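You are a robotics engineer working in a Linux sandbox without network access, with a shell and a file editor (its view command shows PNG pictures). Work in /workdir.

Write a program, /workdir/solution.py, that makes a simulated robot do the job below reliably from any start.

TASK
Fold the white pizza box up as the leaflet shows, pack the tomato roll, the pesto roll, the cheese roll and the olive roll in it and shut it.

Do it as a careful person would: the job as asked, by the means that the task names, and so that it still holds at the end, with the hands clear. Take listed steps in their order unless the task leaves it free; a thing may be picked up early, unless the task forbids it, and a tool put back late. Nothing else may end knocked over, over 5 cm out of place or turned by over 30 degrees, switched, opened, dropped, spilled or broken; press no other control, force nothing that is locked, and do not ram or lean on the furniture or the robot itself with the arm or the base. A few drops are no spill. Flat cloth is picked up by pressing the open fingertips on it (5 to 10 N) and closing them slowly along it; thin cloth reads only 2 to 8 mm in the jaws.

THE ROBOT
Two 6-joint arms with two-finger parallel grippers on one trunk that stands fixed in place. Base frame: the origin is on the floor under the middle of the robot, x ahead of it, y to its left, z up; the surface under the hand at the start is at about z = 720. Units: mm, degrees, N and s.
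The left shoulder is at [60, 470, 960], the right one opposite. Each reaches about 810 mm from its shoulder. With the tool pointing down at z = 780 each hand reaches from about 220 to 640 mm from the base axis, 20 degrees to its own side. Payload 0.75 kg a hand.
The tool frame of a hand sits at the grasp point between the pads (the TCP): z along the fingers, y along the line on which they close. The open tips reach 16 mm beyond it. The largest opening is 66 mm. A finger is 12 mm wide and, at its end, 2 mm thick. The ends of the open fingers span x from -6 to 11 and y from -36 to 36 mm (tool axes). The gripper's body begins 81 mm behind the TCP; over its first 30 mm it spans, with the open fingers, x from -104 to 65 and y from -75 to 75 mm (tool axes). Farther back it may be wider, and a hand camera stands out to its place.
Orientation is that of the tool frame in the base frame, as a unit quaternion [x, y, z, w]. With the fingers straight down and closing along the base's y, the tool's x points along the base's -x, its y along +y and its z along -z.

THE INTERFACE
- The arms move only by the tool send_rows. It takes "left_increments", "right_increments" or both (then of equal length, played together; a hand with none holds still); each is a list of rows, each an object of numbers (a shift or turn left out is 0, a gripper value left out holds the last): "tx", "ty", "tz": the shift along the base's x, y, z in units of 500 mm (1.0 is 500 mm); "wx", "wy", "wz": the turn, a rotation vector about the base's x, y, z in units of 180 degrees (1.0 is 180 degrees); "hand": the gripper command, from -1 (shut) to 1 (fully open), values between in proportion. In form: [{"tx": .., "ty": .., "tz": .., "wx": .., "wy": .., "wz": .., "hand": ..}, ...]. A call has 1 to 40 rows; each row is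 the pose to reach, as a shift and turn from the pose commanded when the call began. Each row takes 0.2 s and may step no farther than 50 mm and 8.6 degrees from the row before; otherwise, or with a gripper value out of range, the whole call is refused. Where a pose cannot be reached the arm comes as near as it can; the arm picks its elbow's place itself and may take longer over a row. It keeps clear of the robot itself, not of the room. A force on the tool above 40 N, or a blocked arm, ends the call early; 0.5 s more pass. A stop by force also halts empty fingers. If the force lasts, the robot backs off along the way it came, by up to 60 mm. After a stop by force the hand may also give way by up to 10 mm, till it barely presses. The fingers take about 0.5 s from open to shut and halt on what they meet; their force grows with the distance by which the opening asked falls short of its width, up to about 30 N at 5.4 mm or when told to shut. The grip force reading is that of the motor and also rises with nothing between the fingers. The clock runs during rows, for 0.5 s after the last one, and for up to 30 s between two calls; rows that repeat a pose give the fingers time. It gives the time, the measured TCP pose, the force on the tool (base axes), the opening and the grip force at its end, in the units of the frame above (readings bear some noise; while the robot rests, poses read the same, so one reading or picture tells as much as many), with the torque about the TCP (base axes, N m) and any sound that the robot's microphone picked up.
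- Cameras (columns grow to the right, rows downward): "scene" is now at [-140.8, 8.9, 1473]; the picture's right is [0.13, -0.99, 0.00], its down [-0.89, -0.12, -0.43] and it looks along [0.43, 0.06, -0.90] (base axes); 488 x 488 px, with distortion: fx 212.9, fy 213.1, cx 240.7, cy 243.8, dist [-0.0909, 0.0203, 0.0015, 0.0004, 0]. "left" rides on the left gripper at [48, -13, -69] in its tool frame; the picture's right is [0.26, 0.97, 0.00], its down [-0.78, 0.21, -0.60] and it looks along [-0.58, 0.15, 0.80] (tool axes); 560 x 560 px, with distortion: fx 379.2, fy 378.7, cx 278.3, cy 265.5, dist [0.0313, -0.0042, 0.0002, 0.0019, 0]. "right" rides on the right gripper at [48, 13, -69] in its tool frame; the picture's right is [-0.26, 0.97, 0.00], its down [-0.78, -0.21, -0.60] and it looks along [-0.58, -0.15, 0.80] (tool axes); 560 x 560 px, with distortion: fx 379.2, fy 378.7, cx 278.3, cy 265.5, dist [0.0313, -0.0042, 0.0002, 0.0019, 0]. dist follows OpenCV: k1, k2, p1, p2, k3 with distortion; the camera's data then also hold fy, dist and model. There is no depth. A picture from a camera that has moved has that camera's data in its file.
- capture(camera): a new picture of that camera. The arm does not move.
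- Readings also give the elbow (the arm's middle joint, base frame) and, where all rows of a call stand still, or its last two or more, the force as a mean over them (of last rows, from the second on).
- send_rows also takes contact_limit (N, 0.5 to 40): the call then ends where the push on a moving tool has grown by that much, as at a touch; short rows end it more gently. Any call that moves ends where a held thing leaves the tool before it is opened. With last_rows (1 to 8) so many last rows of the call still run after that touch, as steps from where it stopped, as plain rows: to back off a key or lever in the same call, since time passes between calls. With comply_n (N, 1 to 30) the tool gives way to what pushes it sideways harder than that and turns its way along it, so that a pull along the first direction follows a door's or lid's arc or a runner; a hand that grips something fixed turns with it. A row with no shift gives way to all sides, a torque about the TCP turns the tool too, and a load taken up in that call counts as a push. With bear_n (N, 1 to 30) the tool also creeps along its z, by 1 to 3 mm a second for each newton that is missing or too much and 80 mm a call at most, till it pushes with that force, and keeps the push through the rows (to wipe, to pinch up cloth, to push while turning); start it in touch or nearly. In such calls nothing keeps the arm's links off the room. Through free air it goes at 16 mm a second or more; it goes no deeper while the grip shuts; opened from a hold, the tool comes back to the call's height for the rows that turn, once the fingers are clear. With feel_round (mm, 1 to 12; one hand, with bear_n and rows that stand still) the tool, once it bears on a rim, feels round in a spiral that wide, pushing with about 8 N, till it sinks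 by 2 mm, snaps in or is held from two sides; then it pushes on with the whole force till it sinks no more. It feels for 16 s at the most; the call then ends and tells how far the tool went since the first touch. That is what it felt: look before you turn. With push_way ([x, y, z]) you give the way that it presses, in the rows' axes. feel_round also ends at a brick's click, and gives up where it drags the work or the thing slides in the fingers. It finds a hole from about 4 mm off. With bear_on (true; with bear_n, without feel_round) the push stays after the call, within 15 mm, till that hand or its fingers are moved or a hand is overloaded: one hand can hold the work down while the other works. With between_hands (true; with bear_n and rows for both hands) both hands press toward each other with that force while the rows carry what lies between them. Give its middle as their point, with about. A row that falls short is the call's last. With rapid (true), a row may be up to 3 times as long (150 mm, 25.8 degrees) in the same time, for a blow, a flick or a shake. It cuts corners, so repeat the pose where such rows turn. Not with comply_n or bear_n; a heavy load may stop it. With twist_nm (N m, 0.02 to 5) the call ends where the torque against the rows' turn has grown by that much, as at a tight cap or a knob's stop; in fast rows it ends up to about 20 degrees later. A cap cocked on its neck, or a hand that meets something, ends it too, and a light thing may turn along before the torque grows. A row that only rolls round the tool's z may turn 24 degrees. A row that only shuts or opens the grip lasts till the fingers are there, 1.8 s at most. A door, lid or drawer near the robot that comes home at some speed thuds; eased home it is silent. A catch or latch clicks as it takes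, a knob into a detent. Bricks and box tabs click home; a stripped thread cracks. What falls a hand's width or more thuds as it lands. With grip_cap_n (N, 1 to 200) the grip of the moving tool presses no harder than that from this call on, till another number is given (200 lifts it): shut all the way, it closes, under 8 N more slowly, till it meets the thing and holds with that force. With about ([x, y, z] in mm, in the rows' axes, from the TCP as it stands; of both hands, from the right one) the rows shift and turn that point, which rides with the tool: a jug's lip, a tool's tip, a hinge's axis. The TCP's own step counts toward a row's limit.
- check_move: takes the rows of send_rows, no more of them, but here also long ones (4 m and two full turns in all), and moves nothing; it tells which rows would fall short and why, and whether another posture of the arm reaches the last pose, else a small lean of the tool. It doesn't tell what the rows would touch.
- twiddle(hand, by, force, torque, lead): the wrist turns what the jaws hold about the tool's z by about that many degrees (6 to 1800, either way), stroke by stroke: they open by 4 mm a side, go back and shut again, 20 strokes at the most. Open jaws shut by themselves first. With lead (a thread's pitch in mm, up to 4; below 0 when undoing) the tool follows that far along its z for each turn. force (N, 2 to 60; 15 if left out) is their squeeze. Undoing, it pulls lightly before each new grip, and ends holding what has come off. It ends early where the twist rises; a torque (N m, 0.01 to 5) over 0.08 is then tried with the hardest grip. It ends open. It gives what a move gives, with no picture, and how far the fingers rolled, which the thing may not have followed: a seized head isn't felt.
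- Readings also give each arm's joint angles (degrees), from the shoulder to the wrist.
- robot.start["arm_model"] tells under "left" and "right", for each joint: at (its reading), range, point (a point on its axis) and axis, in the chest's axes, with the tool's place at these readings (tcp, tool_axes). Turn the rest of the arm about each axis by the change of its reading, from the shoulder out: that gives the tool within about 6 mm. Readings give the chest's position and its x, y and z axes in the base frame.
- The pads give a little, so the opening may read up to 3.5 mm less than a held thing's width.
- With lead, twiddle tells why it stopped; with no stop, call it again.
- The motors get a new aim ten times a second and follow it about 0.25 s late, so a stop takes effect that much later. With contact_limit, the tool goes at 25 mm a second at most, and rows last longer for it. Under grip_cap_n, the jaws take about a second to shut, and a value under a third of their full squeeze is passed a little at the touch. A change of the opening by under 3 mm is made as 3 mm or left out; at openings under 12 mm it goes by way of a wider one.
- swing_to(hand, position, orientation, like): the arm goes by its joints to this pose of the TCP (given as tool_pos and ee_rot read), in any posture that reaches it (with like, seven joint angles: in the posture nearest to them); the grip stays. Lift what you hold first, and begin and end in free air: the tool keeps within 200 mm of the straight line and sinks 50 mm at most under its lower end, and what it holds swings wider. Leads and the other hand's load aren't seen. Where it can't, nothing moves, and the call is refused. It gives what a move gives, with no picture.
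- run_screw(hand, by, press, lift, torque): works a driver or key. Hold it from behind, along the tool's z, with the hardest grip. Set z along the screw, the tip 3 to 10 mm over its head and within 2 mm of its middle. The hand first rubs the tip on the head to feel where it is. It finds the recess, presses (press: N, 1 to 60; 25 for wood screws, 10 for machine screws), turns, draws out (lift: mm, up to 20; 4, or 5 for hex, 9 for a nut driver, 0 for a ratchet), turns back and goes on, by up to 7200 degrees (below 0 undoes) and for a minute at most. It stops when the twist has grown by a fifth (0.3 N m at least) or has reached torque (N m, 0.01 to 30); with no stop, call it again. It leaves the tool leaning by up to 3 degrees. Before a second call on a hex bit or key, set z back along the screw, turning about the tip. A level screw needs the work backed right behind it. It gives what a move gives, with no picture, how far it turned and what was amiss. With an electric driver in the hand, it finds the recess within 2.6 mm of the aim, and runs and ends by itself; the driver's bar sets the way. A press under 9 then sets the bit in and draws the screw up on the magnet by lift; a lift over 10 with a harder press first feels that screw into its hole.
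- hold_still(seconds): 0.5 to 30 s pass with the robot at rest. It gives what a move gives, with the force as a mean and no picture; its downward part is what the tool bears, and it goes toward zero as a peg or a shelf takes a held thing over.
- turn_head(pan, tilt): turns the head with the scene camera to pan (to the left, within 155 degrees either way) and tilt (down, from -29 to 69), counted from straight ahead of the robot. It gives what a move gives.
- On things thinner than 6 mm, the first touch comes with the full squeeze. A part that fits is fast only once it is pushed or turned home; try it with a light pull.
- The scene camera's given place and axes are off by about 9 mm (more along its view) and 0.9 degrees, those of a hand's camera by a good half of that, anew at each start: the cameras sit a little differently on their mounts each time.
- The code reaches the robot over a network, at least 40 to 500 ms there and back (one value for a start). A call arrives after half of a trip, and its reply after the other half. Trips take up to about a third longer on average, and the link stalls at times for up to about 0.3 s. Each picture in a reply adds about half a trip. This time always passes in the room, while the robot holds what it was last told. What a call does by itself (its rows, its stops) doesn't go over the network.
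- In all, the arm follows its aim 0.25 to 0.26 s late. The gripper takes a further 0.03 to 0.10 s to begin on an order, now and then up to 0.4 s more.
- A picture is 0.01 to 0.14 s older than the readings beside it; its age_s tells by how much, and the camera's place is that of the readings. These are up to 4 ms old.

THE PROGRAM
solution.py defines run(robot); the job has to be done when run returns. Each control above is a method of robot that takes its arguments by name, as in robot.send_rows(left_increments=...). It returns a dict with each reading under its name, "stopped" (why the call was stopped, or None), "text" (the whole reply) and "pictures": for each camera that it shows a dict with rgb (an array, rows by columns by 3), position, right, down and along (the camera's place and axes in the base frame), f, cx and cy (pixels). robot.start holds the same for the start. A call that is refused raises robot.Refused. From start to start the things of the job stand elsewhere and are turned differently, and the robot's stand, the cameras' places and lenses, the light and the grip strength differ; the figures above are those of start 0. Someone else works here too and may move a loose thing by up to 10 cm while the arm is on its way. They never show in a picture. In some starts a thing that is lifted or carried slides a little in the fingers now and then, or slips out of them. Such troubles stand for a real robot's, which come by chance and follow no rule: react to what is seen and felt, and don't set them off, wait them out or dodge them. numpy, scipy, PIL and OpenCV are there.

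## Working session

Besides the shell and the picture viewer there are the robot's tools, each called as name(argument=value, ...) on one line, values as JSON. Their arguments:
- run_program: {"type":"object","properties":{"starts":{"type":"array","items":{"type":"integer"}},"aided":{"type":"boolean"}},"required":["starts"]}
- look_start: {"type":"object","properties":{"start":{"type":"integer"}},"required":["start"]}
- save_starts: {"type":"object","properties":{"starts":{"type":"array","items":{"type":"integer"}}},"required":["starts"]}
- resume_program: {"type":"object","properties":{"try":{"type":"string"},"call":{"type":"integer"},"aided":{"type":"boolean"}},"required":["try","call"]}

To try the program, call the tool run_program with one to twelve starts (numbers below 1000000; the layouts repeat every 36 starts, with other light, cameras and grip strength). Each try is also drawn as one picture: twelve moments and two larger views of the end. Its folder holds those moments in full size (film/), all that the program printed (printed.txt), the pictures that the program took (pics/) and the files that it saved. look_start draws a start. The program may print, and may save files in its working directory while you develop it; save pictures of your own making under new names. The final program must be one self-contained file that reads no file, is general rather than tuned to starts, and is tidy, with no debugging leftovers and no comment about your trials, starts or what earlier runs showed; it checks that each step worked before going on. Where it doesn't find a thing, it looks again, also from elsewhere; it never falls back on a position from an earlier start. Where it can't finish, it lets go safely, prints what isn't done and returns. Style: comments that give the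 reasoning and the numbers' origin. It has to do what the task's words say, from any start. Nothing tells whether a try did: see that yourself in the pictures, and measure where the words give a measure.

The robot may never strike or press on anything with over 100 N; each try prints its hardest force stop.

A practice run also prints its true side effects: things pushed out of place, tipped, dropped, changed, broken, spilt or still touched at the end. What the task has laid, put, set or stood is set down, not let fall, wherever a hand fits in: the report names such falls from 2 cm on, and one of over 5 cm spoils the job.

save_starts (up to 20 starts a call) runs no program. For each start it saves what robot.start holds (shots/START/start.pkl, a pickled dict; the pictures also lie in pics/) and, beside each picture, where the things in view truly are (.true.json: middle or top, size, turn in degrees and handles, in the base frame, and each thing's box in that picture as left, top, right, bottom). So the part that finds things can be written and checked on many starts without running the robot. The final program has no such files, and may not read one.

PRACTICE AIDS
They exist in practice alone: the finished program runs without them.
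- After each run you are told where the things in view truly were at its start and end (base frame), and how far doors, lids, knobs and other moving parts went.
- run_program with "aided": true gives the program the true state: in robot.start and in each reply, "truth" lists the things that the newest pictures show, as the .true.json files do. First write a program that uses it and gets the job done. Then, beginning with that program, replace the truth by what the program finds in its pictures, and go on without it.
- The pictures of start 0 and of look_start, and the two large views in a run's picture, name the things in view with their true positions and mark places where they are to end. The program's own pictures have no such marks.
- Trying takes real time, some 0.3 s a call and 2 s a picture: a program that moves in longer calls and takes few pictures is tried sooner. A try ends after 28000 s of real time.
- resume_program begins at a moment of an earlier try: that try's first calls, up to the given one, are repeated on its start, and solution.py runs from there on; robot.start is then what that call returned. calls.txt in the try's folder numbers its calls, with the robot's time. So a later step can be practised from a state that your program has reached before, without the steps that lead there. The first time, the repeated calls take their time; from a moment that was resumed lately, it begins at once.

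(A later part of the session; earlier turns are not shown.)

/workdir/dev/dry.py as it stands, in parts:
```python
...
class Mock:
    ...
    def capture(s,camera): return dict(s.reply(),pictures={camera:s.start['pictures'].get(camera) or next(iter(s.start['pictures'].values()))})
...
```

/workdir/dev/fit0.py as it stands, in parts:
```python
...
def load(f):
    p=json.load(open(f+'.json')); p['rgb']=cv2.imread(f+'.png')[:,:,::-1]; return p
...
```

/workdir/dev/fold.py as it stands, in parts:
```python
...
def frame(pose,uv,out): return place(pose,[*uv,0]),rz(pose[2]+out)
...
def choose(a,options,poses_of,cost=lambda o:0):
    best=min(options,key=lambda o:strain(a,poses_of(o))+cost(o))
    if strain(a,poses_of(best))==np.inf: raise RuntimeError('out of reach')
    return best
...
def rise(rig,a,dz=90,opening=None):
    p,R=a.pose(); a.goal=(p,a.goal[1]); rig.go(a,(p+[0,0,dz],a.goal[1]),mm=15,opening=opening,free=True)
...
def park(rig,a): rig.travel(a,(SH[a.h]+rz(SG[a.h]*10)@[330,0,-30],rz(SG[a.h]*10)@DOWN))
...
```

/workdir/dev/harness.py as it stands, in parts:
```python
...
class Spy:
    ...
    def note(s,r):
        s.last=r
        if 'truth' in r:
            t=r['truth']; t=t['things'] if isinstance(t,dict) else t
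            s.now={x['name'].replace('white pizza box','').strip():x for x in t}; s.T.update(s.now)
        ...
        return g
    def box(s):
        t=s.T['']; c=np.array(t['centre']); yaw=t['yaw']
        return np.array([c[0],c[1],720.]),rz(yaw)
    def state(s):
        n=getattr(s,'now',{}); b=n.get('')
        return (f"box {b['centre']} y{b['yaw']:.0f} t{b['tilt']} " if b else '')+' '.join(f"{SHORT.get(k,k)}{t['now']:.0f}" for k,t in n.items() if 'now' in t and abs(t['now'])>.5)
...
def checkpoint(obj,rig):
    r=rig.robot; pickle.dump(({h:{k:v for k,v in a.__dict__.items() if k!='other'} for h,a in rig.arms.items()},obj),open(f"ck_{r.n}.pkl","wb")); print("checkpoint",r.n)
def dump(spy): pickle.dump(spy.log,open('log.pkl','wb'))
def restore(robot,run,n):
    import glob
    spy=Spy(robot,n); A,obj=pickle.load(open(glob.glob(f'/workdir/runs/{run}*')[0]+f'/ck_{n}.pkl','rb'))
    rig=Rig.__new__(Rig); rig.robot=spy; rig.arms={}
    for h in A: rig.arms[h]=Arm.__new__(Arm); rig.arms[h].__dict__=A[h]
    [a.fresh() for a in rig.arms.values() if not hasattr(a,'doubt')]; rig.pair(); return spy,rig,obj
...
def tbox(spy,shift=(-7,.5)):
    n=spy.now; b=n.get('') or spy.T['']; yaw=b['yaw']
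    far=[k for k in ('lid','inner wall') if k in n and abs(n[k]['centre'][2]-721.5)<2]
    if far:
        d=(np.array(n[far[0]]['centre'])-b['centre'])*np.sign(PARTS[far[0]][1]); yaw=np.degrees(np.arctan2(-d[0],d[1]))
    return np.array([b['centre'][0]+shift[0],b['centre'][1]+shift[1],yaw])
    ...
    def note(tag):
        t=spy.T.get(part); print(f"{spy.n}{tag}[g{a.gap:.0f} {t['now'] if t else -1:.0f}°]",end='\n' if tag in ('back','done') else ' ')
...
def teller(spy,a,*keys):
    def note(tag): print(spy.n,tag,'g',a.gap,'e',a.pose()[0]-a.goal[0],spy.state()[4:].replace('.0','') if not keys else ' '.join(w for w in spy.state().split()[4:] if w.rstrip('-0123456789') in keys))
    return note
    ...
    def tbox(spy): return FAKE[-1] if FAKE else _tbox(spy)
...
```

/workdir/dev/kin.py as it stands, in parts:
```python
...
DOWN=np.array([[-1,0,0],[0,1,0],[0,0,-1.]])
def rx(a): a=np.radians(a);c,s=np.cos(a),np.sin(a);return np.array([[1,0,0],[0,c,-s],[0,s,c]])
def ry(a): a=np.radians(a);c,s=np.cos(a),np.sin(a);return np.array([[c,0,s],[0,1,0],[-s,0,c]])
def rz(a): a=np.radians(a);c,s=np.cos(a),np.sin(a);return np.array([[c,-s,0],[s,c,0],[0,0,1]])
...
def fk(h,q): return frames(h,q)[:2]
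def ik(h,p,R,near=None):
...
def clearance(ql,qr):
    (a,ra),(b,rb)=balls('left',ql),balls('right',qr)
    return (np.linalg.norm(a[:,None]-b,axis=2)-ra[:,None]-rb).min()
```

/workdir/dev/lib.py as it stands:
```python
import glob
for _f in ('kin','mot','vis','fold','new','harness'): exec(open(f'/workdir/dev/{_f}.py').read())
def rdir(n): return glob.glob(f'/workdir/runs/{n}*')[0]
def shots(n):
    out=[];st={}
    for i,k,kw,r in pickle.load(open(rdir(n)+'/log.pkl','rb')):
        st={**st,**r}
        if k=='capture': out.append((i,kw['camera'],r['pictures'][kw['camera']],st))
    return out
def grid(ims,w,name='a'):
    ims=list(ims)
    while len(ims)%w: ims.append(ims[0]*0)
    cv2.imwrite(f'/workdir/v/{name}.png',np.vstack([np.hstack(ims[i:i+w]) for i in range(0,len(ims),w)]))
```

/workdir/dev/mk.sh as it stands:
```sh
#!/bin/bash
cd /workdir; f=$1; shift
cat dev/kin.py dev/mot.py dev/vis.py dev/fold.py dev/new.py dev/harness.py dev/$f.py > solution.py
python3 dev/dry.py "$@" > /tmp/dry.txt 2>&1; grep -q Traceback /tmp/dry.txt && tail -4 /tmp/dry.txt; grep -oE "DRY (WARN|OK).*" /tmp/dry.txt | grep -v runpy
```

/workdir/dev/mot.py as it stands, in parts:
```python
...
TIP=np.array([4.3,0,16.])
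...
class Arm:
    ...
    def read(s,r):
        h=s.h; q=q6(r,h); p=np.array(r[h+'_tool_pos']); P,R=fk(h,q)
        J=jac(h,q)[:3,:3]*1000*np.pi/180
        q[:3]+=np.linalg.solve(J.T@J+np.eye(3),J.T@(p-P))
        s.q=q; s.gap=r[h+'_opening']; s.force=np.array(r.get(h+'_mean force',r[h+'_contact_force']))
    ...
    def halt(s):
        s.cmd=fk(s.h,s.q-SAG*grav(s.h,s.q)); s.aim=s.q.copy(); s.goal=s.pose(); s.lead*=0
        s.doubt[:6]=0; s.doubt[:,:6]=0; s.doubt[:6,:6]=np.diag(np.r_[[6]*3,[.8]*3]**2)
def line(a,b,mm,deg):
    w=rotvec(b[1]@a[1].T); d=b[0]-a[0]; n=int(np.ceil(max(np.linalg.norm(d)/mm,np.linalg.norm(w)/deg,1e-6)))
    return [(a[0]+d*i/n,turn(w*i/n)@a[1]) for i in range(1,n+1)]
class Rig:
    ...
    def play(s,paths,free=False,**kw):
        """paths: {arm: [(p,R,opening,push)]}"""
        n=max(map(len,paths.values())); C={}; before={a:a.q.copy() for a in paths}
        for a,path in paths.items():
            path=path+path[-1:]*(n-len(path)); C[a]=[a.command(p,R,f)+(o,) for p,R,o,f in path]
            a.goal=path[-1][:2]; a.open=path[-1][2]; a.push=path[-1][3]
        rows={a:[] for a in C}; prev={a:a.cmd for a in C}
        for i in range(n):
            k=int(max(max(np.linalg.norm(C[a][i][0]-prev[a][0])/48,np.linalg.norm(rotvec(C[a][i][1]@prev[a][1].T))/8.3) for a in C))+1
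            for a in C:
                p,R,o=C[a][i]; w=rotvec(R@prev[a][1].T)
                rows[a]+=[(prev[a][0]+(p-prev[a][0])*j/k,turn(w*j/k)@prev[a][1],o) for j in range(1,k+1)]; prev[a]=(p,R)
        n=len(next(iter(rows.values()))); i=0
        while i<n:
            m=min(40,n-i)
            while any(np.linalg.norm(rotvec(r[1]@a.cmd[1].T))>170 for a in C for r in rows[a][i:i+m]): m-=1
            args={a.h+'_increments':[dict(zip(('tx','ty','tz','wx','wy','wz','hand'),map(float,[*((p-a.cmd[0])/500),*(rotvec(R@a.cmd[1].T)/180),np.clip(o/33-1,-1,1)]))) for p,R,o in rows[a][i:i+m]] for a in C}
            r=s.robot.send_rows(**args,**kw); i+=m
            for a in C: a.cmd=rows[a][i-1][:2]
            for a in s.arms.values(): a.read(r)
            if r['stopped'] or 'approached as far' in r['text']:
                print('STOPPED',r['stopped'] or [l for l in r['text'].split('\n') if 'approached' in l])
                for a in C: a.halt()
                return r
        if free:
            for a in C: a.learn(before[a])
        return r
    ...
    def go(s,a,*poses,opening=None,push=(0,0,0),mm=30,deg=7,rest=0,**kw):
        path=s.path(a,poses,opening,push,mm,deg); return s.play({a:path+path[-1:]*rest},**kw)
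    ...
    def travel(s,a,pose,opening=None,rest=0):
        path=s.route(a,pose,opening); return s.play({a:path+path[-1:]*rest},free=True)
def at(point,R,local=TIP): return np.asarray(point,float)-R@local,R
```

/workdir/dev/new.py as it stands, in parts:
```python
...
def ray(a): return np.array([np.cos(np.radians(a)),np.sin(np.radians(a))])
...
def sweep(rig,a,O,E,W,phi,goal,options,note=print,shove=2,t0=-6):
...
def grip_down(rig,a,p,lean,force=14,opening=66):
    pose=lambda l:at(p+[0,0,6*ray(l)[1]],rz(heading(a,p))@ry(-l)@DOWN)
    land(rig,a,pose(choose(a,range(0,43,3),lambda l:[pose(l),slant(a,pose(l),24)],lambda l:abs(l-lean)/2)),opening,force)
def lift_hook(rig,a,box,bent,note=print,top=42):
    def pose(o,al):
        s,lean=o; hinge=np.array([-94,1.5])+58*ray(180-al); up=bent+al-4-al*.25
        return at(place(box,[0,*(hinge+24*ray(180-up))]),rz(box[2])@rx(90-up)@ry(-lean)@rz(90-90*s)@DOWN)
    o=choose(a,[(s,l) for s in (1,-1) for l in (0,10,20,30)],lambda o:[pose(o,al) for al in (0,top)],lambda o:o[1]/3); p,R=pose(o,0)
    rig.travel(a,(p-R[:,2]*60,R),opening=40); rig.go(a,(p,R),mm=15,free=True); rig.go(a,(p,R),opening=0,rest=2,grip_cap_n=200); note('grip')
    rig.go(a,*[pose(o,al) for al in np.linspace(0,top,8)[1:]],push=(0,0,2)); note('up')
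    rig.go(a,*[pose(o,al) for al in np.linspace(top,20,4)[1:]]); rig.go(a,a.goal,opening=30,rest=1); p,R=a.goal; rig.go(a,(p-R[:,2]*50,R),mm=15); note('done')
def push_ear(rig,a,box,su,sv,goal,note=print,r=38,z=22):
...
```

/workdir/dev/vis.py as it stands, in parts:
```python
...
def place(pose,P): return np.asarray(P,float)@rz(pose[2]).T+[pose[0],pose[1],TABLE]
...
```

resume_program(try="040_start35", call=175, aided=true)

```text
start 35: the program ran to its end; ended at 549 s after 81 calls; force stops 0; side effects: pizza box is still touched; picture: runs/042_start35/film.png
truly, at the start (base frame, mm): white pizza box middle [417.0, 109.0, 721.0], turned 4.0 degrees; tomato roll middle [300.0, -289.0, 742.0], turned 177.0 degrees; white pizza box inside top [417.0, 111.0, 723.0], turned 4.0 degrees; pesto roll middle [390.0, -294.0, 742.0], turned -103.0 degrees; cheese roll middle [306.0, -193.0, 742.0], turned -23.0 degrees; olive roll middle [396.0, -198.0, 742.0], turned 57.0 degrees; white pizza box left side middle [293.0, 100.0, 721.0], turned to 0.0 degrees (shut 90.0, open 0.0); white pizza box left front ear middle [302.0, -19.0, 721.0], turned to -0.0 degrees (shut 90.0, open 0.0); white pizza box front wall middle [426.0, -10.0, 721.0], turned to -0.0 degrees (shut 90.0, open 0.0); white pizza box wall top middle [428.0, -39.0, 721.0], turned to -0.0 degrees (shut 90.0, open 0.0); white pizza box inner wall middle [430.0, -67.0, 721.0], turned to -0.0 degrees (shut 90.0, open 0.0); white pizza box left back ear middle [284.0, 219.0, 721.0], turned to 0.0 degrees (shut 90.0, open 0.0); white pizza box back wall middle [409.0, 229.0, 721.0], turned to -0.0 degrees (shut 90.0, open 0.0); serving board middle [348.0, -243.0, 726.0],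 turned 177.0 degrees; white pizza box right side middle [542.0, 119.0, 721.0], turned to 0.0 degrees (shut 90.0, open 0.0); white pizza box right front ear middle [550.0, -1.0, 721.0], turned to -0.0 degrees (shut 90.0, open 0.0)
truly, at the end (base frame, mm): white pizza box middle [400.0, 25.0, 721.0], turned -4.0 degrees; tomato roll middle [300.0, -289.0, 742.0], turned 177.0 degrees; white pizza box inside top [400.0, 27.0, 723.0], turned -4.0 degrees; pesto roll middle [390.0, -294.0, 742.0], turned -103.0 degrees; cheese roll middle [306.0, -193.0, 742.0], turned -23.0 degrees; olive roll middle [395.0, -201.0, 742.0], turned 59.0 degrees; white pizza box back wall middle [408.0, 145.0, 721.0], turned to 0.0 degrees (shut 90.0, open 0.0); white pizza box left side middle [296.0, 32.0, 747.0], turned to 79.5 degrees (shut 90.0, open 0.0); white pizza box right side middle [505.0, 18.0, 746.0], turned to 75.3 degrees (shut 90.0, open 0.0); white pizza box left back ear middle [305.0, 151.0, 747.0], turned to 1.4 degrees (shut 90.0, open 0.0); white pizza box right front ear middle [501.0, -101.0, 745.0], turned to -8.0 degrees (shut 90.0, open 0.0); white pizza box front wall middle [392.0, -94.0, 723.0], turned to 3.9 degrees (shut 90.0, open 0.0); white pizza box lid middle [415.0, 259.0, 721.0], turned to -0.0 degrees (shut 90.0, open 0.0); white pizza box wall top middle [390.0, -123.0, 725.0], turned to 0.5 degrees (shut 90.0, open 0.0); white pizza box left front ear middle [285.0, -87.0, 746.0], turned to -7.9 degrees (shut 90.0, open 0.0); white pizza box inner wall middle [388.0, -149.0, 735.0], turned to 18.7 degrees (shut 90.0, open 0.0)
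truly, parts that move: white pizza box left side turns from 90 (shut) to 0 (open) degrees: 0 at the start, 0 to 85.9 on the way, 79.5 at the end; white pizza box left front ear turns from 90 (shut) to 0 (open) degrees: -0 at the start, -7.9 to -0 on the way, -7.9 at the end; white pizza box front wall turns from 90 (shut) to 0 (open) degrees: -0 at the start, -0.1 to 4 on the way, 3.9 at the end; white pizza box wall top turns from 90 (shut) to 0 (open) degrees: -0 at the start, -0.3 to 8.6 on the way, 0.5 at the end; white pizza box inner wall turns from 90 (shut) to 0 (open) degrees: -0 at the start, -0 to 45.4 on the way, 18.7 at the end; white pizza box left back ear turns from 90 (shut) to 0 (open) degrees: 0 at the start, -5.4 to 8.7 on the way, 1.4 at the end; white pizza box back wall turns from 90 (shut) to 0 (open) degrees: -0 at the start, -0 to 1.3 on the way, 0 at the end; white pizza box right side turns from 90 (shut) to 0 (open) degrees: 0 at the start, 0 to 81 on the way, 75.3 at the end
185 close 0° g50.5 S11 [49.9, -30.5, 0.3] F[13. 10. 15.] [469.0, 224.0] 
186 t20 15° g50.2 S11 [45.6, -31.3, 20.6] F[18. 15. 17.] [469.0, 225.0] 
187 t36 32° g47.9 S8 [38.6, -30.9, 32.6] F[ 8.  9. 19.] [469.0, 225.0] 
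189 nip g 66.1 e [15.4 12.5 42. ] IW11 LFE-8 LS80
196 close 11° g54.7 S11 [48.3, -29.4, 0.4] F[ 2.  1. 16.] [469.0, 226.0] 
197 t20 28° g51.7 S9 [42.8, -29.8, 21.0] F[17. 16. 15.] [469.0, 226.0] 
198 t36 45° g48.6 S10 [34.3, -30.4, 32.7] F[10. 12. 16.] [469.0, 227.0] 
200 nip g 66.1 e [15.3 12.1 41.8] IW19 LFE-8 LS80
checkpoint 207
(1, -20, 8) 215 f20 g 0.0 e [-1.5  0.1 -0.1] LBE1 LS79
216 f60 g 31.2 e [-0.2 -0.7 -0.2] LBE4 LS82
217 f100 g 52.4 e [-0.3 -0.3 -0.5] LBE9 LS81
218 f135 g 36.5 e [-0.7  0.1 -0.2] LBE1 LS80
219 f160 g 17.5 e [ 1.4 -1.6 -0.1] LS80 LBE1
221 done g 34.2 e [ 1.3 -2.3  1.3] LS80 LBE1
box [481.0, 35.0, 722.0] y-6 t0 LS80 LBE1 LFE-8 RS81 IW19 RFE-8
(-1, -30, 8) box [401.0, 24.0, 723.0] y-4 t1 RS75 RBE-5 BW1 LS80 FW1 RFE-8 LBE1 LFE-8
(1, 20, 8) box [400.0, 25.0, 721.0] y-4 t0 LS80 RS75 LBE1 RBE-5 FW4 LFE-8 RFE-8
(1, 38, 0) 250 f20 g 0.0 e [13.8 12.2 41.4] RFE-8 RS75
251 f60 g 31.2 e [15.7 12.9 42.8] RFE-8 RS75
252 f100 g 52.1 e [16.6 14.1 41.4] RFE-8 RS75
253 f135 g 36.5 e [15.2 13.5 41.8] RFE-8 RS75
254 f160 g 17.5 e [16.1 14.3 42.2] RS75 RFE-8
256 done g 33.8 e [19.3 14.9 44.2] RS75 RFE-8
box [400.0, 25.0, 721.0] y-4 t0 LS80 RS75 LBE1 RBE-5 RFE-8 FW4 LFE-8
checkpoint 256
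```

```bash
cd /workdir; sed -i 's/                for a in C: a.halt()/                for a in (s.arms.values() if r["stopped"] else C): a.halt()/' dev/mot.py
cat > dev/e20.py <<'E'
def run(robot):
    spy,rig,b=restore(robot,'042',207); L=rig.arms['left']; R=rig.arms['right']; quiet=lambda t:0
    try:
        R.halt()
        for p in ([330,-250,950.],[450,-100,900],[350,-300,850],[420,-150,950],[380,-300,900]): rig.travel(R,(np.array(p),rz(p[2]-900)@DOWN))
        teller(spy,R)('synced')
        for holder,a,sv in ((R,L,1),(L,R,-1)):
            grip_down(rig,holder,place(tbox(spy),[0,-45*sv,3]),30,10)
            for su in (-1,1):
                S='LR'[su>0]; push_ear(rig,a,tbox(spy),su,sv,160,teller(spy,a,S+'S',S+'FB'[sv>0]+'E') if su*sv<0 else quiet); print(spy.state())
            if sv>0: rise(rig,R,60); park(rig,R); park(rig,L)
        checkpoint(b,rig)
    finally: dump(spy)
E
dev/mk.sh e20 042 207
```

```text
DRY OK 54 calls 96 s
```

resume_program(try="042_start35", call=207, aided=true)

```text
start 35: the program crashed; ended at 524 s after 36 calls; force stops 1, the hardest at 40 N; side effects: pizza box is still touched; picture: runs/043_start35/film.png
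truly, at the start (base frame, mm): white pizza box middle [417.0, 109.0, 721.0], turned 4.0 degrees; tomato roll middle [300.0, -289.0, 742.0], turned 177.0 degrees; white pizza box inside top [417.0, 111.0, 723.0], turned 4.0 degrees; pesto roll middle [390.0, -294.0, 742.0], turned -103.0 degrees; cheese roll middle [306.0, -193.0, 742.0], turned -23.0 degrees; olive roll middle [396.0, -198.0, 742.0], turned 57.0 degrees; white pizza box left side middle [293.0, 100.0, 721.0], turned to 0.0 degrees (shut 90.0, open 0.0); white pizza box left front ear middle [302.0, -19.0, 721.0], turned to -0.0 degrees (shut 90.0, open 0.0); white pizza box front wall middle [426.0, -10.0, 721.0], turned to -0.0 degrees (shut 90.0, open 0.0); white pizza box wall top middle [428.0, -39.0, 721.0], turned to -0.0 degrees (shut 90.0, open 0.0); white pizza box inner wall middle [430.0, -67.0, 721.0], turned to -0.0 degrees (shut 90.0, open 0.0); white pizza box left back ear middle [284.0, 219.0, 721.0], turned to 0.0 degrees (shut 90.0, open 0.0); white pizza box back wall middle [409.0, 229.0, 721.0], turned to -0.0 degrees (shut 90.0, open 0.0); serving board middle [348.0, -243.0, 726.0], turned 177.0 degrees; white pizza box right side middle [542.0, 119.0, 721.0], turned to 0.0 degrees (shut 90.0, open 0.0); white pizza box right front ear middle [550.0, -1.0, 721.0], turned to -0.0 degrees (shut 90.0, open 0.0)
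truly, at the end (base frame, mm): white pizza box middle [405.0, 12.0, 721.0], turned -52.0 degrees; tomato roll middle [278.0, -308.0, 742.0], turned 173.0 degrees; white pizza box inside top [406.0, 13.0, 723.0], turned -52.0 degrees; pesto roll middle [368.0, -318.0, 742.0], turned -106.0 degrees; cheese roll middle [289.0, -213.0, 742.0], turned -27.0 degrees; olive roll middle [378.0, -223.0, 742.0], turned 53.0 degrees; white pizza box back wall middle [499.0, 86.0, 721.0], turned to 0.0 degrees (shut 90.0, open 0.0); white pizza box left side middle [341.0, 93.0, 747.0], turned to 80.4 degrees (shut 90.0, open 0.0); white pizza box right side middle [468.0, -69.0, 747.0], turned to 81.3 degrees (shut 90.0, open 0.0); white pizza box left back ear middle [439.0, 158.0, 748.0], turned to 21.0 degrees (shut 90.0, open 0.0); white pizza box right back ear middle [564.0, 2.0, 746.0], turned to -8.2 degrees (shut 90.0, open 0.0); white pizza box front wall middle [311.0, -62.0, 724.0], turned to 4.6 degrees (shut 90.0, open 0.0); white pizza box lid middle [588.0, 157.0, 723.0], turned to 1.1 degrees (shut 90.0, open 0.0); white pizza box wall top middle [288.0, -80.0, 726.0], turned to 2.2 degrees (shut 90.0, open 0.0); white pizza box left front ear middle [245.0, 21.0, 746.0], turned to -6.4 degrees (shut 90.0, open 0.0); white pizza box right front ear middle [376.0, -145.0, 746.0], turned to -5.1 degrees (shut 90.0, open 0.0)
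truly, parts that move: white pizza box left side turns from 90 (shut) to 0 (open) degrees: 0 at the start, 0 to 119.9 on the way, 80.4 at the end; white pizza box left front ear turns from 90 (shut) to 0 (open) degrees: -0 at the start, -7.9 to -0 on the way, -6.4 at the end; white pizza box front wall turns from 90 (shut) to 0 (open) degrees: -0 at the start, -0.1 to 4.6 on the way, 4.6 at the end; white pizza box wall top turns from 90 (shut) to 0 (open) degrees: -0 at the start, -0.3 to 8.6 on the way, 2.2 at the end; white pizza box inner wall turns from 90 (shut) to 0 (open) degrees: -0 at the start, -0 to 45.4 on the way, 19.4 at the end; white pizza box left back ear turns from 90 (shut) to 0 (open) degrees: 0 at the start, -5.4 to 40 on the way, 21 at the end; white pizza box back wall turns from 90 (shut) to 0 (open) degrees: -0 at the start, -8.6 to 5.5 on the way, 0 at the end; white pizza box right side turns from 90 (shut) to 0 (open) degrees: 0 at the start, 0 to 82.1 on the way, 81.3 at the end
212 synced g 66.1 e [-0.2  1.   0.5] [423, 74, 722] y0 t0 IW19 LBE-5 LFE-8
(1, -20, 8) 220 f20 g 0.0 e [-3.5 -0.3 -0.8] LBE17 LS105
221 f60 g 30.0 e [-3.   6.3 -3.5] LBE17 LS117
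222 f100 g 50.9 e [-3.8  9.5 -4.3] LBE17 LS117
STOPPED stopped in row 3 (left hand): the force on the tool passed its limit at 40 N (the readings are from after the stop); the commanded pose is now the measured one
223 f135 g 51.3 e [0. 0. 0.] LBE17 LS119
224 f160 g 17.9 e [ 1.3  6.8 -4.5] LBE17 LS120
226 done g 34.6 e [ -3.3   3.3 -12.8] LBE14 LS118
box [428.0, 76.0, 752.0] y-11 t13 LBE14 FW4 RS82 LS118 WT2 BW-6 RFE-4 LFE-8 IW19
(-1, -10, 0) box [406.0, 11.0, 724.0] y-51 t1 RS81 LS80 LID1 LBE21 RBE-8 FW1 RFE-5 WT1
Traceback (most recent call last):
  File "solution.py", line 513, in run
    S='LR'[su>0]; push_ear(rig,a,tbox(spy),su,sv,160,teller(spy,a,S+'S',S+'FB'[sv>0]+'E') if su*sv<0 else quiet); print(spy.state())
                  ~~~~~~~~^^^^^^^^^^^^^^^^^^^^^^^^^^^^^^^^^^^^^^^^^^^^^^^^^^^^^^^^^^^^^^^^^^^^^^^^^^^^^^^^^^^^^^
  File "solution.py", line 431, in push_ear
    o=choose(a,[(s,l*SG[a.h],t) for s in (1,-1) for l in (0,10,20,30,38) for t in (0,8)],lambda o:[row(o,f)[:2] for f in F[::-2]],lambda o:abs(o[1])/3+o[2]); print(o,end=' ')
  File "solution.py", line 306, in choose
    if strain(a,poses_of(best))==np.inf: raise RuntimeError('out of reach')
                                         ^^^^^^^^^^^^^^^^^^^^^^^^^^^^^^^^^^
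RuntimeError: out of reach
```

```bash
cd /workdir; cat >> dev/new.py <<'E'
def front(rig,a,box,note=print,stop=89):
    face=lambda al,r:np.array([-94,1.5])+r*ray(180-al)+1.5*ray(270-al)
    W=[(np.array([-180.,5]),50,66,(0,0)),(np.array([-140.,5]),50,66,(0,0))]
    W+=[(face(al,np.interp(al,[20,stop],[44,30])),50,66,np.interp(al,[20,45,stop],[0,2,4])*ray(90-al)) for al in (20,32,45,58,70,80,stop)]
    for beta,om,d,z in ((-4,5,31,31),(12,10,30,31),(28,20,28,30),(45,40,27,30),(60,60,26,29),(72,75,25,28),(82,85,25,28)):
        I=np.array([-94,52.6])+6.9*ray(90-om)+d*ray(-beta)+1.5*ray(90-beta); O=face(stop,z); w=I-O
        W.append((O,max(0,np.degrees(np.arctan2(w[1],w[0]))),np.hypot(*w),(2,-2)))
    def poses(o):
        s,side=o; return [at(place(box,[0,O[0],O[1]+6*ray(side)[1]*0]),rz(box[2])@rx(lean)@ry(-side)@rz(90-90*s)@DOWN,TIP-[0,s*g/2,0]) for O,lean,g,f in W]
    o=choose(a,[(s,l) for s in (1,-1) for l in (0,10,20)],poses,lambda o:abs(o[1])); P=poses(o); print(o)
    rig.travel(a,(P[0][0]+[0,0,70],P[0][1]),opening=66); rig.go(a,P[0],mm=15,free=True,grip_cap_n=200)
    for i in range(1,len(W)):
        sub=line(P[i-1],P[i],7,5); f=rz(box[2])@[0,*W[i][3]]
        rig.play({a:[q+(W[i-1][2]+(W[i][2]-W[i-1][2])*(j+1)/len(sub),f) for j,q in enumerate(sub)]}); note(f'w{i}')
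    R=P[-1][1]; rig.go(a,at(place(box,[0,-90.5,28]),R),opening=0,rest=3); note('shut')
    rig.go(a,a.goal,push=(0,0,-15),rest=2); note('down')
    rig.go(a,a.goal,opening=30,rest=2); note('open'); rise(rig,a,50); note('done')
E
cat > dev/e21.py <<'E'
def run(robot):
    spy,rig,b=restore(robot,'024',251); L=rig.arms['left']; R=rig.arms['right']
    try:
        tell=teller(spy,R,'FW','WT','IW','LS','LFE'); spy.capture(camera='left'); print(spy.state())
        O,E=frame(tbox(spy),(0,-152),-90)
        sweep(rig,R,O,E,49.5,15,150,[(s,0,l) for l in (0,10) for s in (1,-1)],lambda t:t[0] in 'fd' and tell(t),shove=4); checkpoint(b,rig)
        lift_hook(rig,R,tbox(spy),max(60,spy.T['inner wall']['now']+spy.T['wall top']['now']),tell); checkpoint(b,rig)
        if spy.T['front wall']['now']<10 and os.getcwd()!='/tmp/dry': return
        front(rig,R,tbox(spy),tell); checkpoint(b,rig); spy.capture(camera='left'); spy.capture(camera='right')
    finally: dump(spy)
E
dev/mk.sh e21 024 251
```

```text
  File "/workdir/solution.py", line 527, in run
    lift_hook(rig,R,tbox(spy),max(60,spy.T['inner wall']['now']+spy.T['wall top']['now']),tell); checkpoint(b,rig)
                                     ~~~~~^^^^^^^^^^^^^^
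KeyError: 'inner wall'
DRY OK',m.n,'calls',round(m.t),'s')
```

```bash
cd /workdir; sed -i "s/max(60,spy.T\['inner wall'\]\['now'\]+spy.T\['wall top'\]\['now'\])/max(60,spy.deg('inner wall')+spy.deg('wall top'))/; s/spy.T\['front wall'\]\['now'\]/spy.deg('front wall')/" dev/e21.py
python3 - <<'E'
s=open('/workdir/dev/harness.py').read()
s=s.replace("    def box(s):","    def deg(s,k): return s.T[k]['now'] if k in s.T else 0\n    def box(s):")
open('/workdir/dev/harness.py','w').write(s)
E
dev/mk.sh e21 024 251; grep -E "^\(" /tmp/dry.txt | cut -c1-20
```

```text
DRY WARN call 32 right {'jump'} [52. 42. 91. 34.  6. 27.]
DRY OK 43 calls 64 s
(1, 0, 10)
(1, 20)
```

```bash
cd /workdir; cat > dev/a13.py <<'E'
exec(open('/workdir/dev/lib.py').read())
A,_=pickle.load(open(rdir('024')+'/ck_251.pkl','rb')); ql=A['left']['q']; print(ql,fk('left',ql)[0])
box=np.array([414,80,0.])
for s in (1,-1):
  for side in (0,-10,10):
    q=None; print(s,side)
    for O,lean,g in (((-180,5),50,66),((-140,5),50,66),((-96,31),50,66),((-96,31),46,43),((-96,30),19,27),((-96,28),0,12)):
        q=ik('right',*at(place(box,[0,*O]),rx(lean)@ry(-side)@rz(90-90*s)@DOWN,TIP-[0,s*g/2,0]),q); print('   ',q.round(),round(clearance(ql,q)))
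E
python3 dev/a13.py
```

```text
[45.6 41.1 94.2 -2.  27.6 -1.1] [420.6 106.  742.2]
1 0
    [ 32.  44. 101.  87.  40. -42.] 125
    [ 37.  46.  95.  86.  38. -36.] 88
    [ 41.  46.  88.  79.  36. -23.] 41
    [ 41.  46.  87.  72.  35. -17.] 45
    [48. 51. 68. 17. 48. 38.] 13
    [52. 63. 43.  0. 74. 52.] -14
1 -10
    [ 30.  48.  92.  72.  51. -29.] 123
    [ 34.  51.  85.  72.  49. -23.] 86
    [ 38.  51.  78.  68.  49. -13.] 37
    [39. 51. 77. 62. 48. -8.] 42
    [45. 57. 56. 23. 63. 34.] 5Traceback (most recent call last):
  File "/workdir/dev/a13.py", line 8, in <module>
    q=ik('right',*at(place(box,[0,*O]),rx(lean)@ry(-side)@rz(90-90*s)@DOWN,TIP-[0,s*g/2,0]),q); print('   ',q.round(),round(clearance(ql,q)))
                                                                                                            ^^^^^^^
AttributeError: 'NoneType' object has no attribute 'round'
```

```bash
cd /workdir; python3 - <<'E'
s=open('/workdir/dev/new.py').read()
s=s.replace("rx(lean)@ry(-side)@rz(90-90*s)@DOWN,TIP-[0,s*g/2,0]) for O","rx(lean)@ry(-side*max(0,1-lean/46))@rz(90-90*s)@DOWN,TIP-[0,s*g/2,0]) for O").replace("for l in (0,10,20)],poses,lambda o:abs(o[1]))","for l in (0,10,20)],poses,lambda o:abs(o[1])/3)")
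open('/workdir/dev/new.py','w').write(s)
s=open('/workdir/dev/e21.py').read()
s=s.replace("        O,E=frame","        rise(rig,L,40); grip_down(rig,L,place(tbox(spy),[0,65,3]),35,10); checkpoint(b,rig)\n        O,E=frame")
open('/workdir/dev/e21.py','w').write(s)
E
dev/mk.sh e21 024 251; grep -E "^\(" /tmp/dry.txt | cut -c1-20
```

```text
DRY OK 47 calls 62 s
(-1, 0, 0)
(1, 10)
```

resume_program(try="024_start35", call=251, aided=true)

```text
start 35: the program ran to its end; ended at 649 s after 47 calls; force stops 3, the hardest at 40 N; side effects: pizza box is still touched; picture: runs/044_start35/film.png
truly, at the start (base frame, mm): white pizza box middle [417.0, 109.0, 721.0], turned 4.0 degrees; tomato roll middle [300.0, -289.0, 742.0], turned 177.0 degrees; white pizza box inside top [417.0, 111.0, 723.0], turned 4.0 degrees; pesto roll middle [390.0, -294.0, 742.0], turned -103.0 degrees; cheese roll middle [306.0, -193.0, 742.0], turned -23.0 degrees; olive roll middle [396.0, -198.0, 742.0], turned 57.0 degrees; white pizza box left side middle [293.0, 100.0, 721.0], turned to 0.0 degrees (shut 90.0, open 0.0); white pizza box left front ear middle [302.0, -19.0, 721.0], turned to -0.0 degrees (shut 90.0, open 0.0); white pizza box front wall middle [426.0, -10.0, 721.0], turned to -0.0 degrees (shut 90.0, open 0.0); white pizza box wall top middle [428.0, -39.0, 721.0], turned to -0.0 degrees (shut 90.0, open 0.0); white pizza box inner wall middle [430.0, -67.0, 721.0], turned to -0.0 degrees (shut 90.0, open 0.0); white pizza box left back ear middle [284.0, 219.0, 721.0], turned to 0.0 degrees (shut 90.0, open 0.0); white pizza box back wall middle [409.0, 229.0, 721.0], turned to -0.0 degrees (shut 90.0, open 0.0); serving board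 middle [348.0, -243.0, 726.0], turned 177.0 degrees; white pizza box right side middle [542.0, 119.0, 721.0], turned to 0.0 degrees (shut 90.0, open 0.0); white pizza box right front ear middle [550.0, -1.0, 721.0], turned to -0.0 degrees (shut 90.0, open 0.0)
truly, at the end (base frame, mm): white pizza box middle [426.0, 79.0, 721.0], turned 1.0 degrees; tomato roll middle [300.0, -289.0, 742.0], turned 177.0 degrees; white pizza box inside top [426.0, 81.0, 723.0], turned 1.0 degrees; pesto roll middle [390.0, -294.0, 742.0], turned -103.0 degrees; cheese roll middle [306.0, -193.0, 742.0], turned -23.0 degrees; olive roll middle [396.0, -198.0, 742.0], turned 57.0 degrees; white pizza box back wall middle [424.0, 199.0, 721.0], turned to -0.0 degrees (shut 90.0, open 0.0); white pizza box inner wall middle [428.0, -36.0, 787.0], turned to 74.4 degrees (shut 90.0, open 0.0); white pizza box right back ear middle [500.0, 178.0, 751.0], turned to 77.4 degrees (shut 90.0, open 0.0); white pizza box left back ear middle [348.0, 174.0, 751.0], turned to 79.2 degrees (shut 90.0, open 0.0); white pizza box front wall middle [428.0, -31.0, 742.0], turned to 51.3 degrees (shut 90.0, open 0.0); white pizza box right front ear middle [503.0, -15.0, 751.0], turned to 79.8 degrees (shut 90.0, open 0.0); white pizza box right side middle [529.0, 81.0, 747.0], turned to 80.5 degrees (shut 90.0, open 0.0); white pizza box left side middle [323.0, 77.0, 747.0], turned to 80.2 degrees (shut 90.0, open 0.0); white pizza box lid middle [421.0, 313.0, 721.0], turned to -0.0 degrees (shut 90.0, open 0.0); white pizza box right lid wing middle [536.0, 319.0, 722.0], turned to 0.5 degrees (shut 90.0, open 0.0)
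truly, parts that move: white pizza box left side turns from 90 (shut) to 0 (open) degrees: 0 at the start, 0 to 142.1 on the way, 80.2 at the end; white pizza box left front ear turns from 90 (shut) to 0 (open) degrees: -0 at the start, -15.8 to 134.6 on the way, 79.7 at the end; white pizza box front wall turns from 90 (shut) to 0 (open) degrees: -0 at the start, -1.2 to 91.3 on the way, 51.3 at the end; white pizza box wall top turns from 90 (shut) to 0 (open) degrees: -0 at the start, -0.6 to 14.3 on the way, 1.4 at the end; white pizza box inner wall turns from 90 (shut) to 0 (open) degrees: -0 at the start, -0 to 141.5 on the way, 74.4 at the end; white pizza box left back ear turns from 90 (shut) to 0 (open) degrees: 0 at the start, -15.8 to 148.8 on the way, 79.2 at the end; white pizza box back wall turns from 90 (shut) to 0 (open) degrees: -0 at the start, -2.4 to 0.3 on the way, -0 at the end; white pizza box right side turns from 90 (shut) to 0 (open) degrees: 0 at the start, 0 to 139.2 on the way, 80.5 at the end
box [424.0, 76.0, 721.0] y0 t0 LBE79 RBE77 RS80 LS80 RFE76 LFE72
checkpoint 258
(-1, 0, 0)
262 f45 g 53.6 e [ 2.9 -1.8  0.3] IW29 WT6 LFE72 LS80
263 f70 g 46.4 e [ 3.7 -0.6  2.3] IW40 WT12 FW8 LFE72 LS80
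264 f100 g 41.0 e [ 4.3 -2.2 -0.9] IW64 WT14 FW11 LFE72 LS80
265 f140 g 40.7 e [ 2.3 -2.4 -4. ] IW130 FW3 WT11 LFE74 LS80
266 f150 g 40.3 e [ 1.9 -3.1 -4.6] IW142 WT11 LFE78 LS80
268 done g 39.5 e [1.1 0.2 1.3] IW74 WT1 LS80 FW1 LFE73
checkpoint 268
271 grip g 2.3 e [ 0.1  0.5 -0.8] IW73 LFE73 LS80
272 up g 1.9 e [ 0.6 -2.5 -2. ] IW64 WT1 FW38 LFE73 LS79
275 done g 30.0 e [-0.3 -0.2 -0.9] IW66 WT1 FW15 LFE73 LS79
checkpoint 275
(1, 20)
278 w1 g 66.1 e [-0.3  0.6 -0.8] IW66 WT1 FW15 LFE73 LS79
279 w2 g 66.1 e [ 0.7 -1.  -0.9] IW66 WT1 FW23 LFE73 LS79
280 w3 g 66.1 e [ 1.3 -1.8 -2.1] IW66 WT1 FW30 LFE73 LS79
281 w4 g 66.1 e [ 2.1 -2.9 -1.8] IW66 WT1 FW40 LFE73 LS78
282 w5 g 66.1 e [ 3.2 -3.  -0.6] IW66 WT1 FW53 LFE77 LS76
283 w6 g 66.1 e [ 3.1 -2.   1.3] IW66 WT1 FW67 LFE82 LS74
284 w7 g 66.1 e [ 3.1 -0.6  2.4] IW66 WT1 FW80 LFE86 LS74
285 w8 g 66.1 e [ 2.9 -0.8  3. ] IW66 WT1 FW87 LFE89 LS74
286 w9 g 45.2 e [2.5 0.4 5.3] WT1 IW71 FW91 LFE95 LS75
287 w10 g 40.3 e [ 2.9  1.3 10.1] WT3 IW75 FW91 LFE96 LS76
288 w11 g 36.5 e [ 3.7  3.2 12.1] WT3 IW84 FW91 LFE96 LS77
289 w12 g 33.1 e [ 4.3  4.8 16.8] WT2 IW90 FW91 LFE96 LS78
290 w13 g 31.2 e [ 4.5  6.2 21.1] WT2 IW94 FW91 LFE96 LS79
291 w14 g 29.3 e [ 4.5  7.8 22.9] WT1 IW98 FW91 LFE95 LS80
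292 w15 g 27.0 e [ 4.6  8.7 22.9] WT1 IW105 FW91 LFE94 LS81
293 shut g 17.9 e [ 4.7  5.4 24.5] WT2 IW114 FW90 LFE90 LS82
STOPPED stopped in row 4 (right hand): the force on the tool passed its limit at 40 N (the readings are from after the stop); the commanded pose is now the measured one
294 down g 20.1 e [0. 0. 0.] WT6 IW114 FW90 LFE90 LS82
295 open g 30.0 e [-0.  -0.4 -0.1] WT4 IW110 FW88 LFE89 LS82
296 done g 30.0 e [-0.6 -0.  -1.1] IW74 WT1 FW51 LFE80 LS80
checkpoint 296
```

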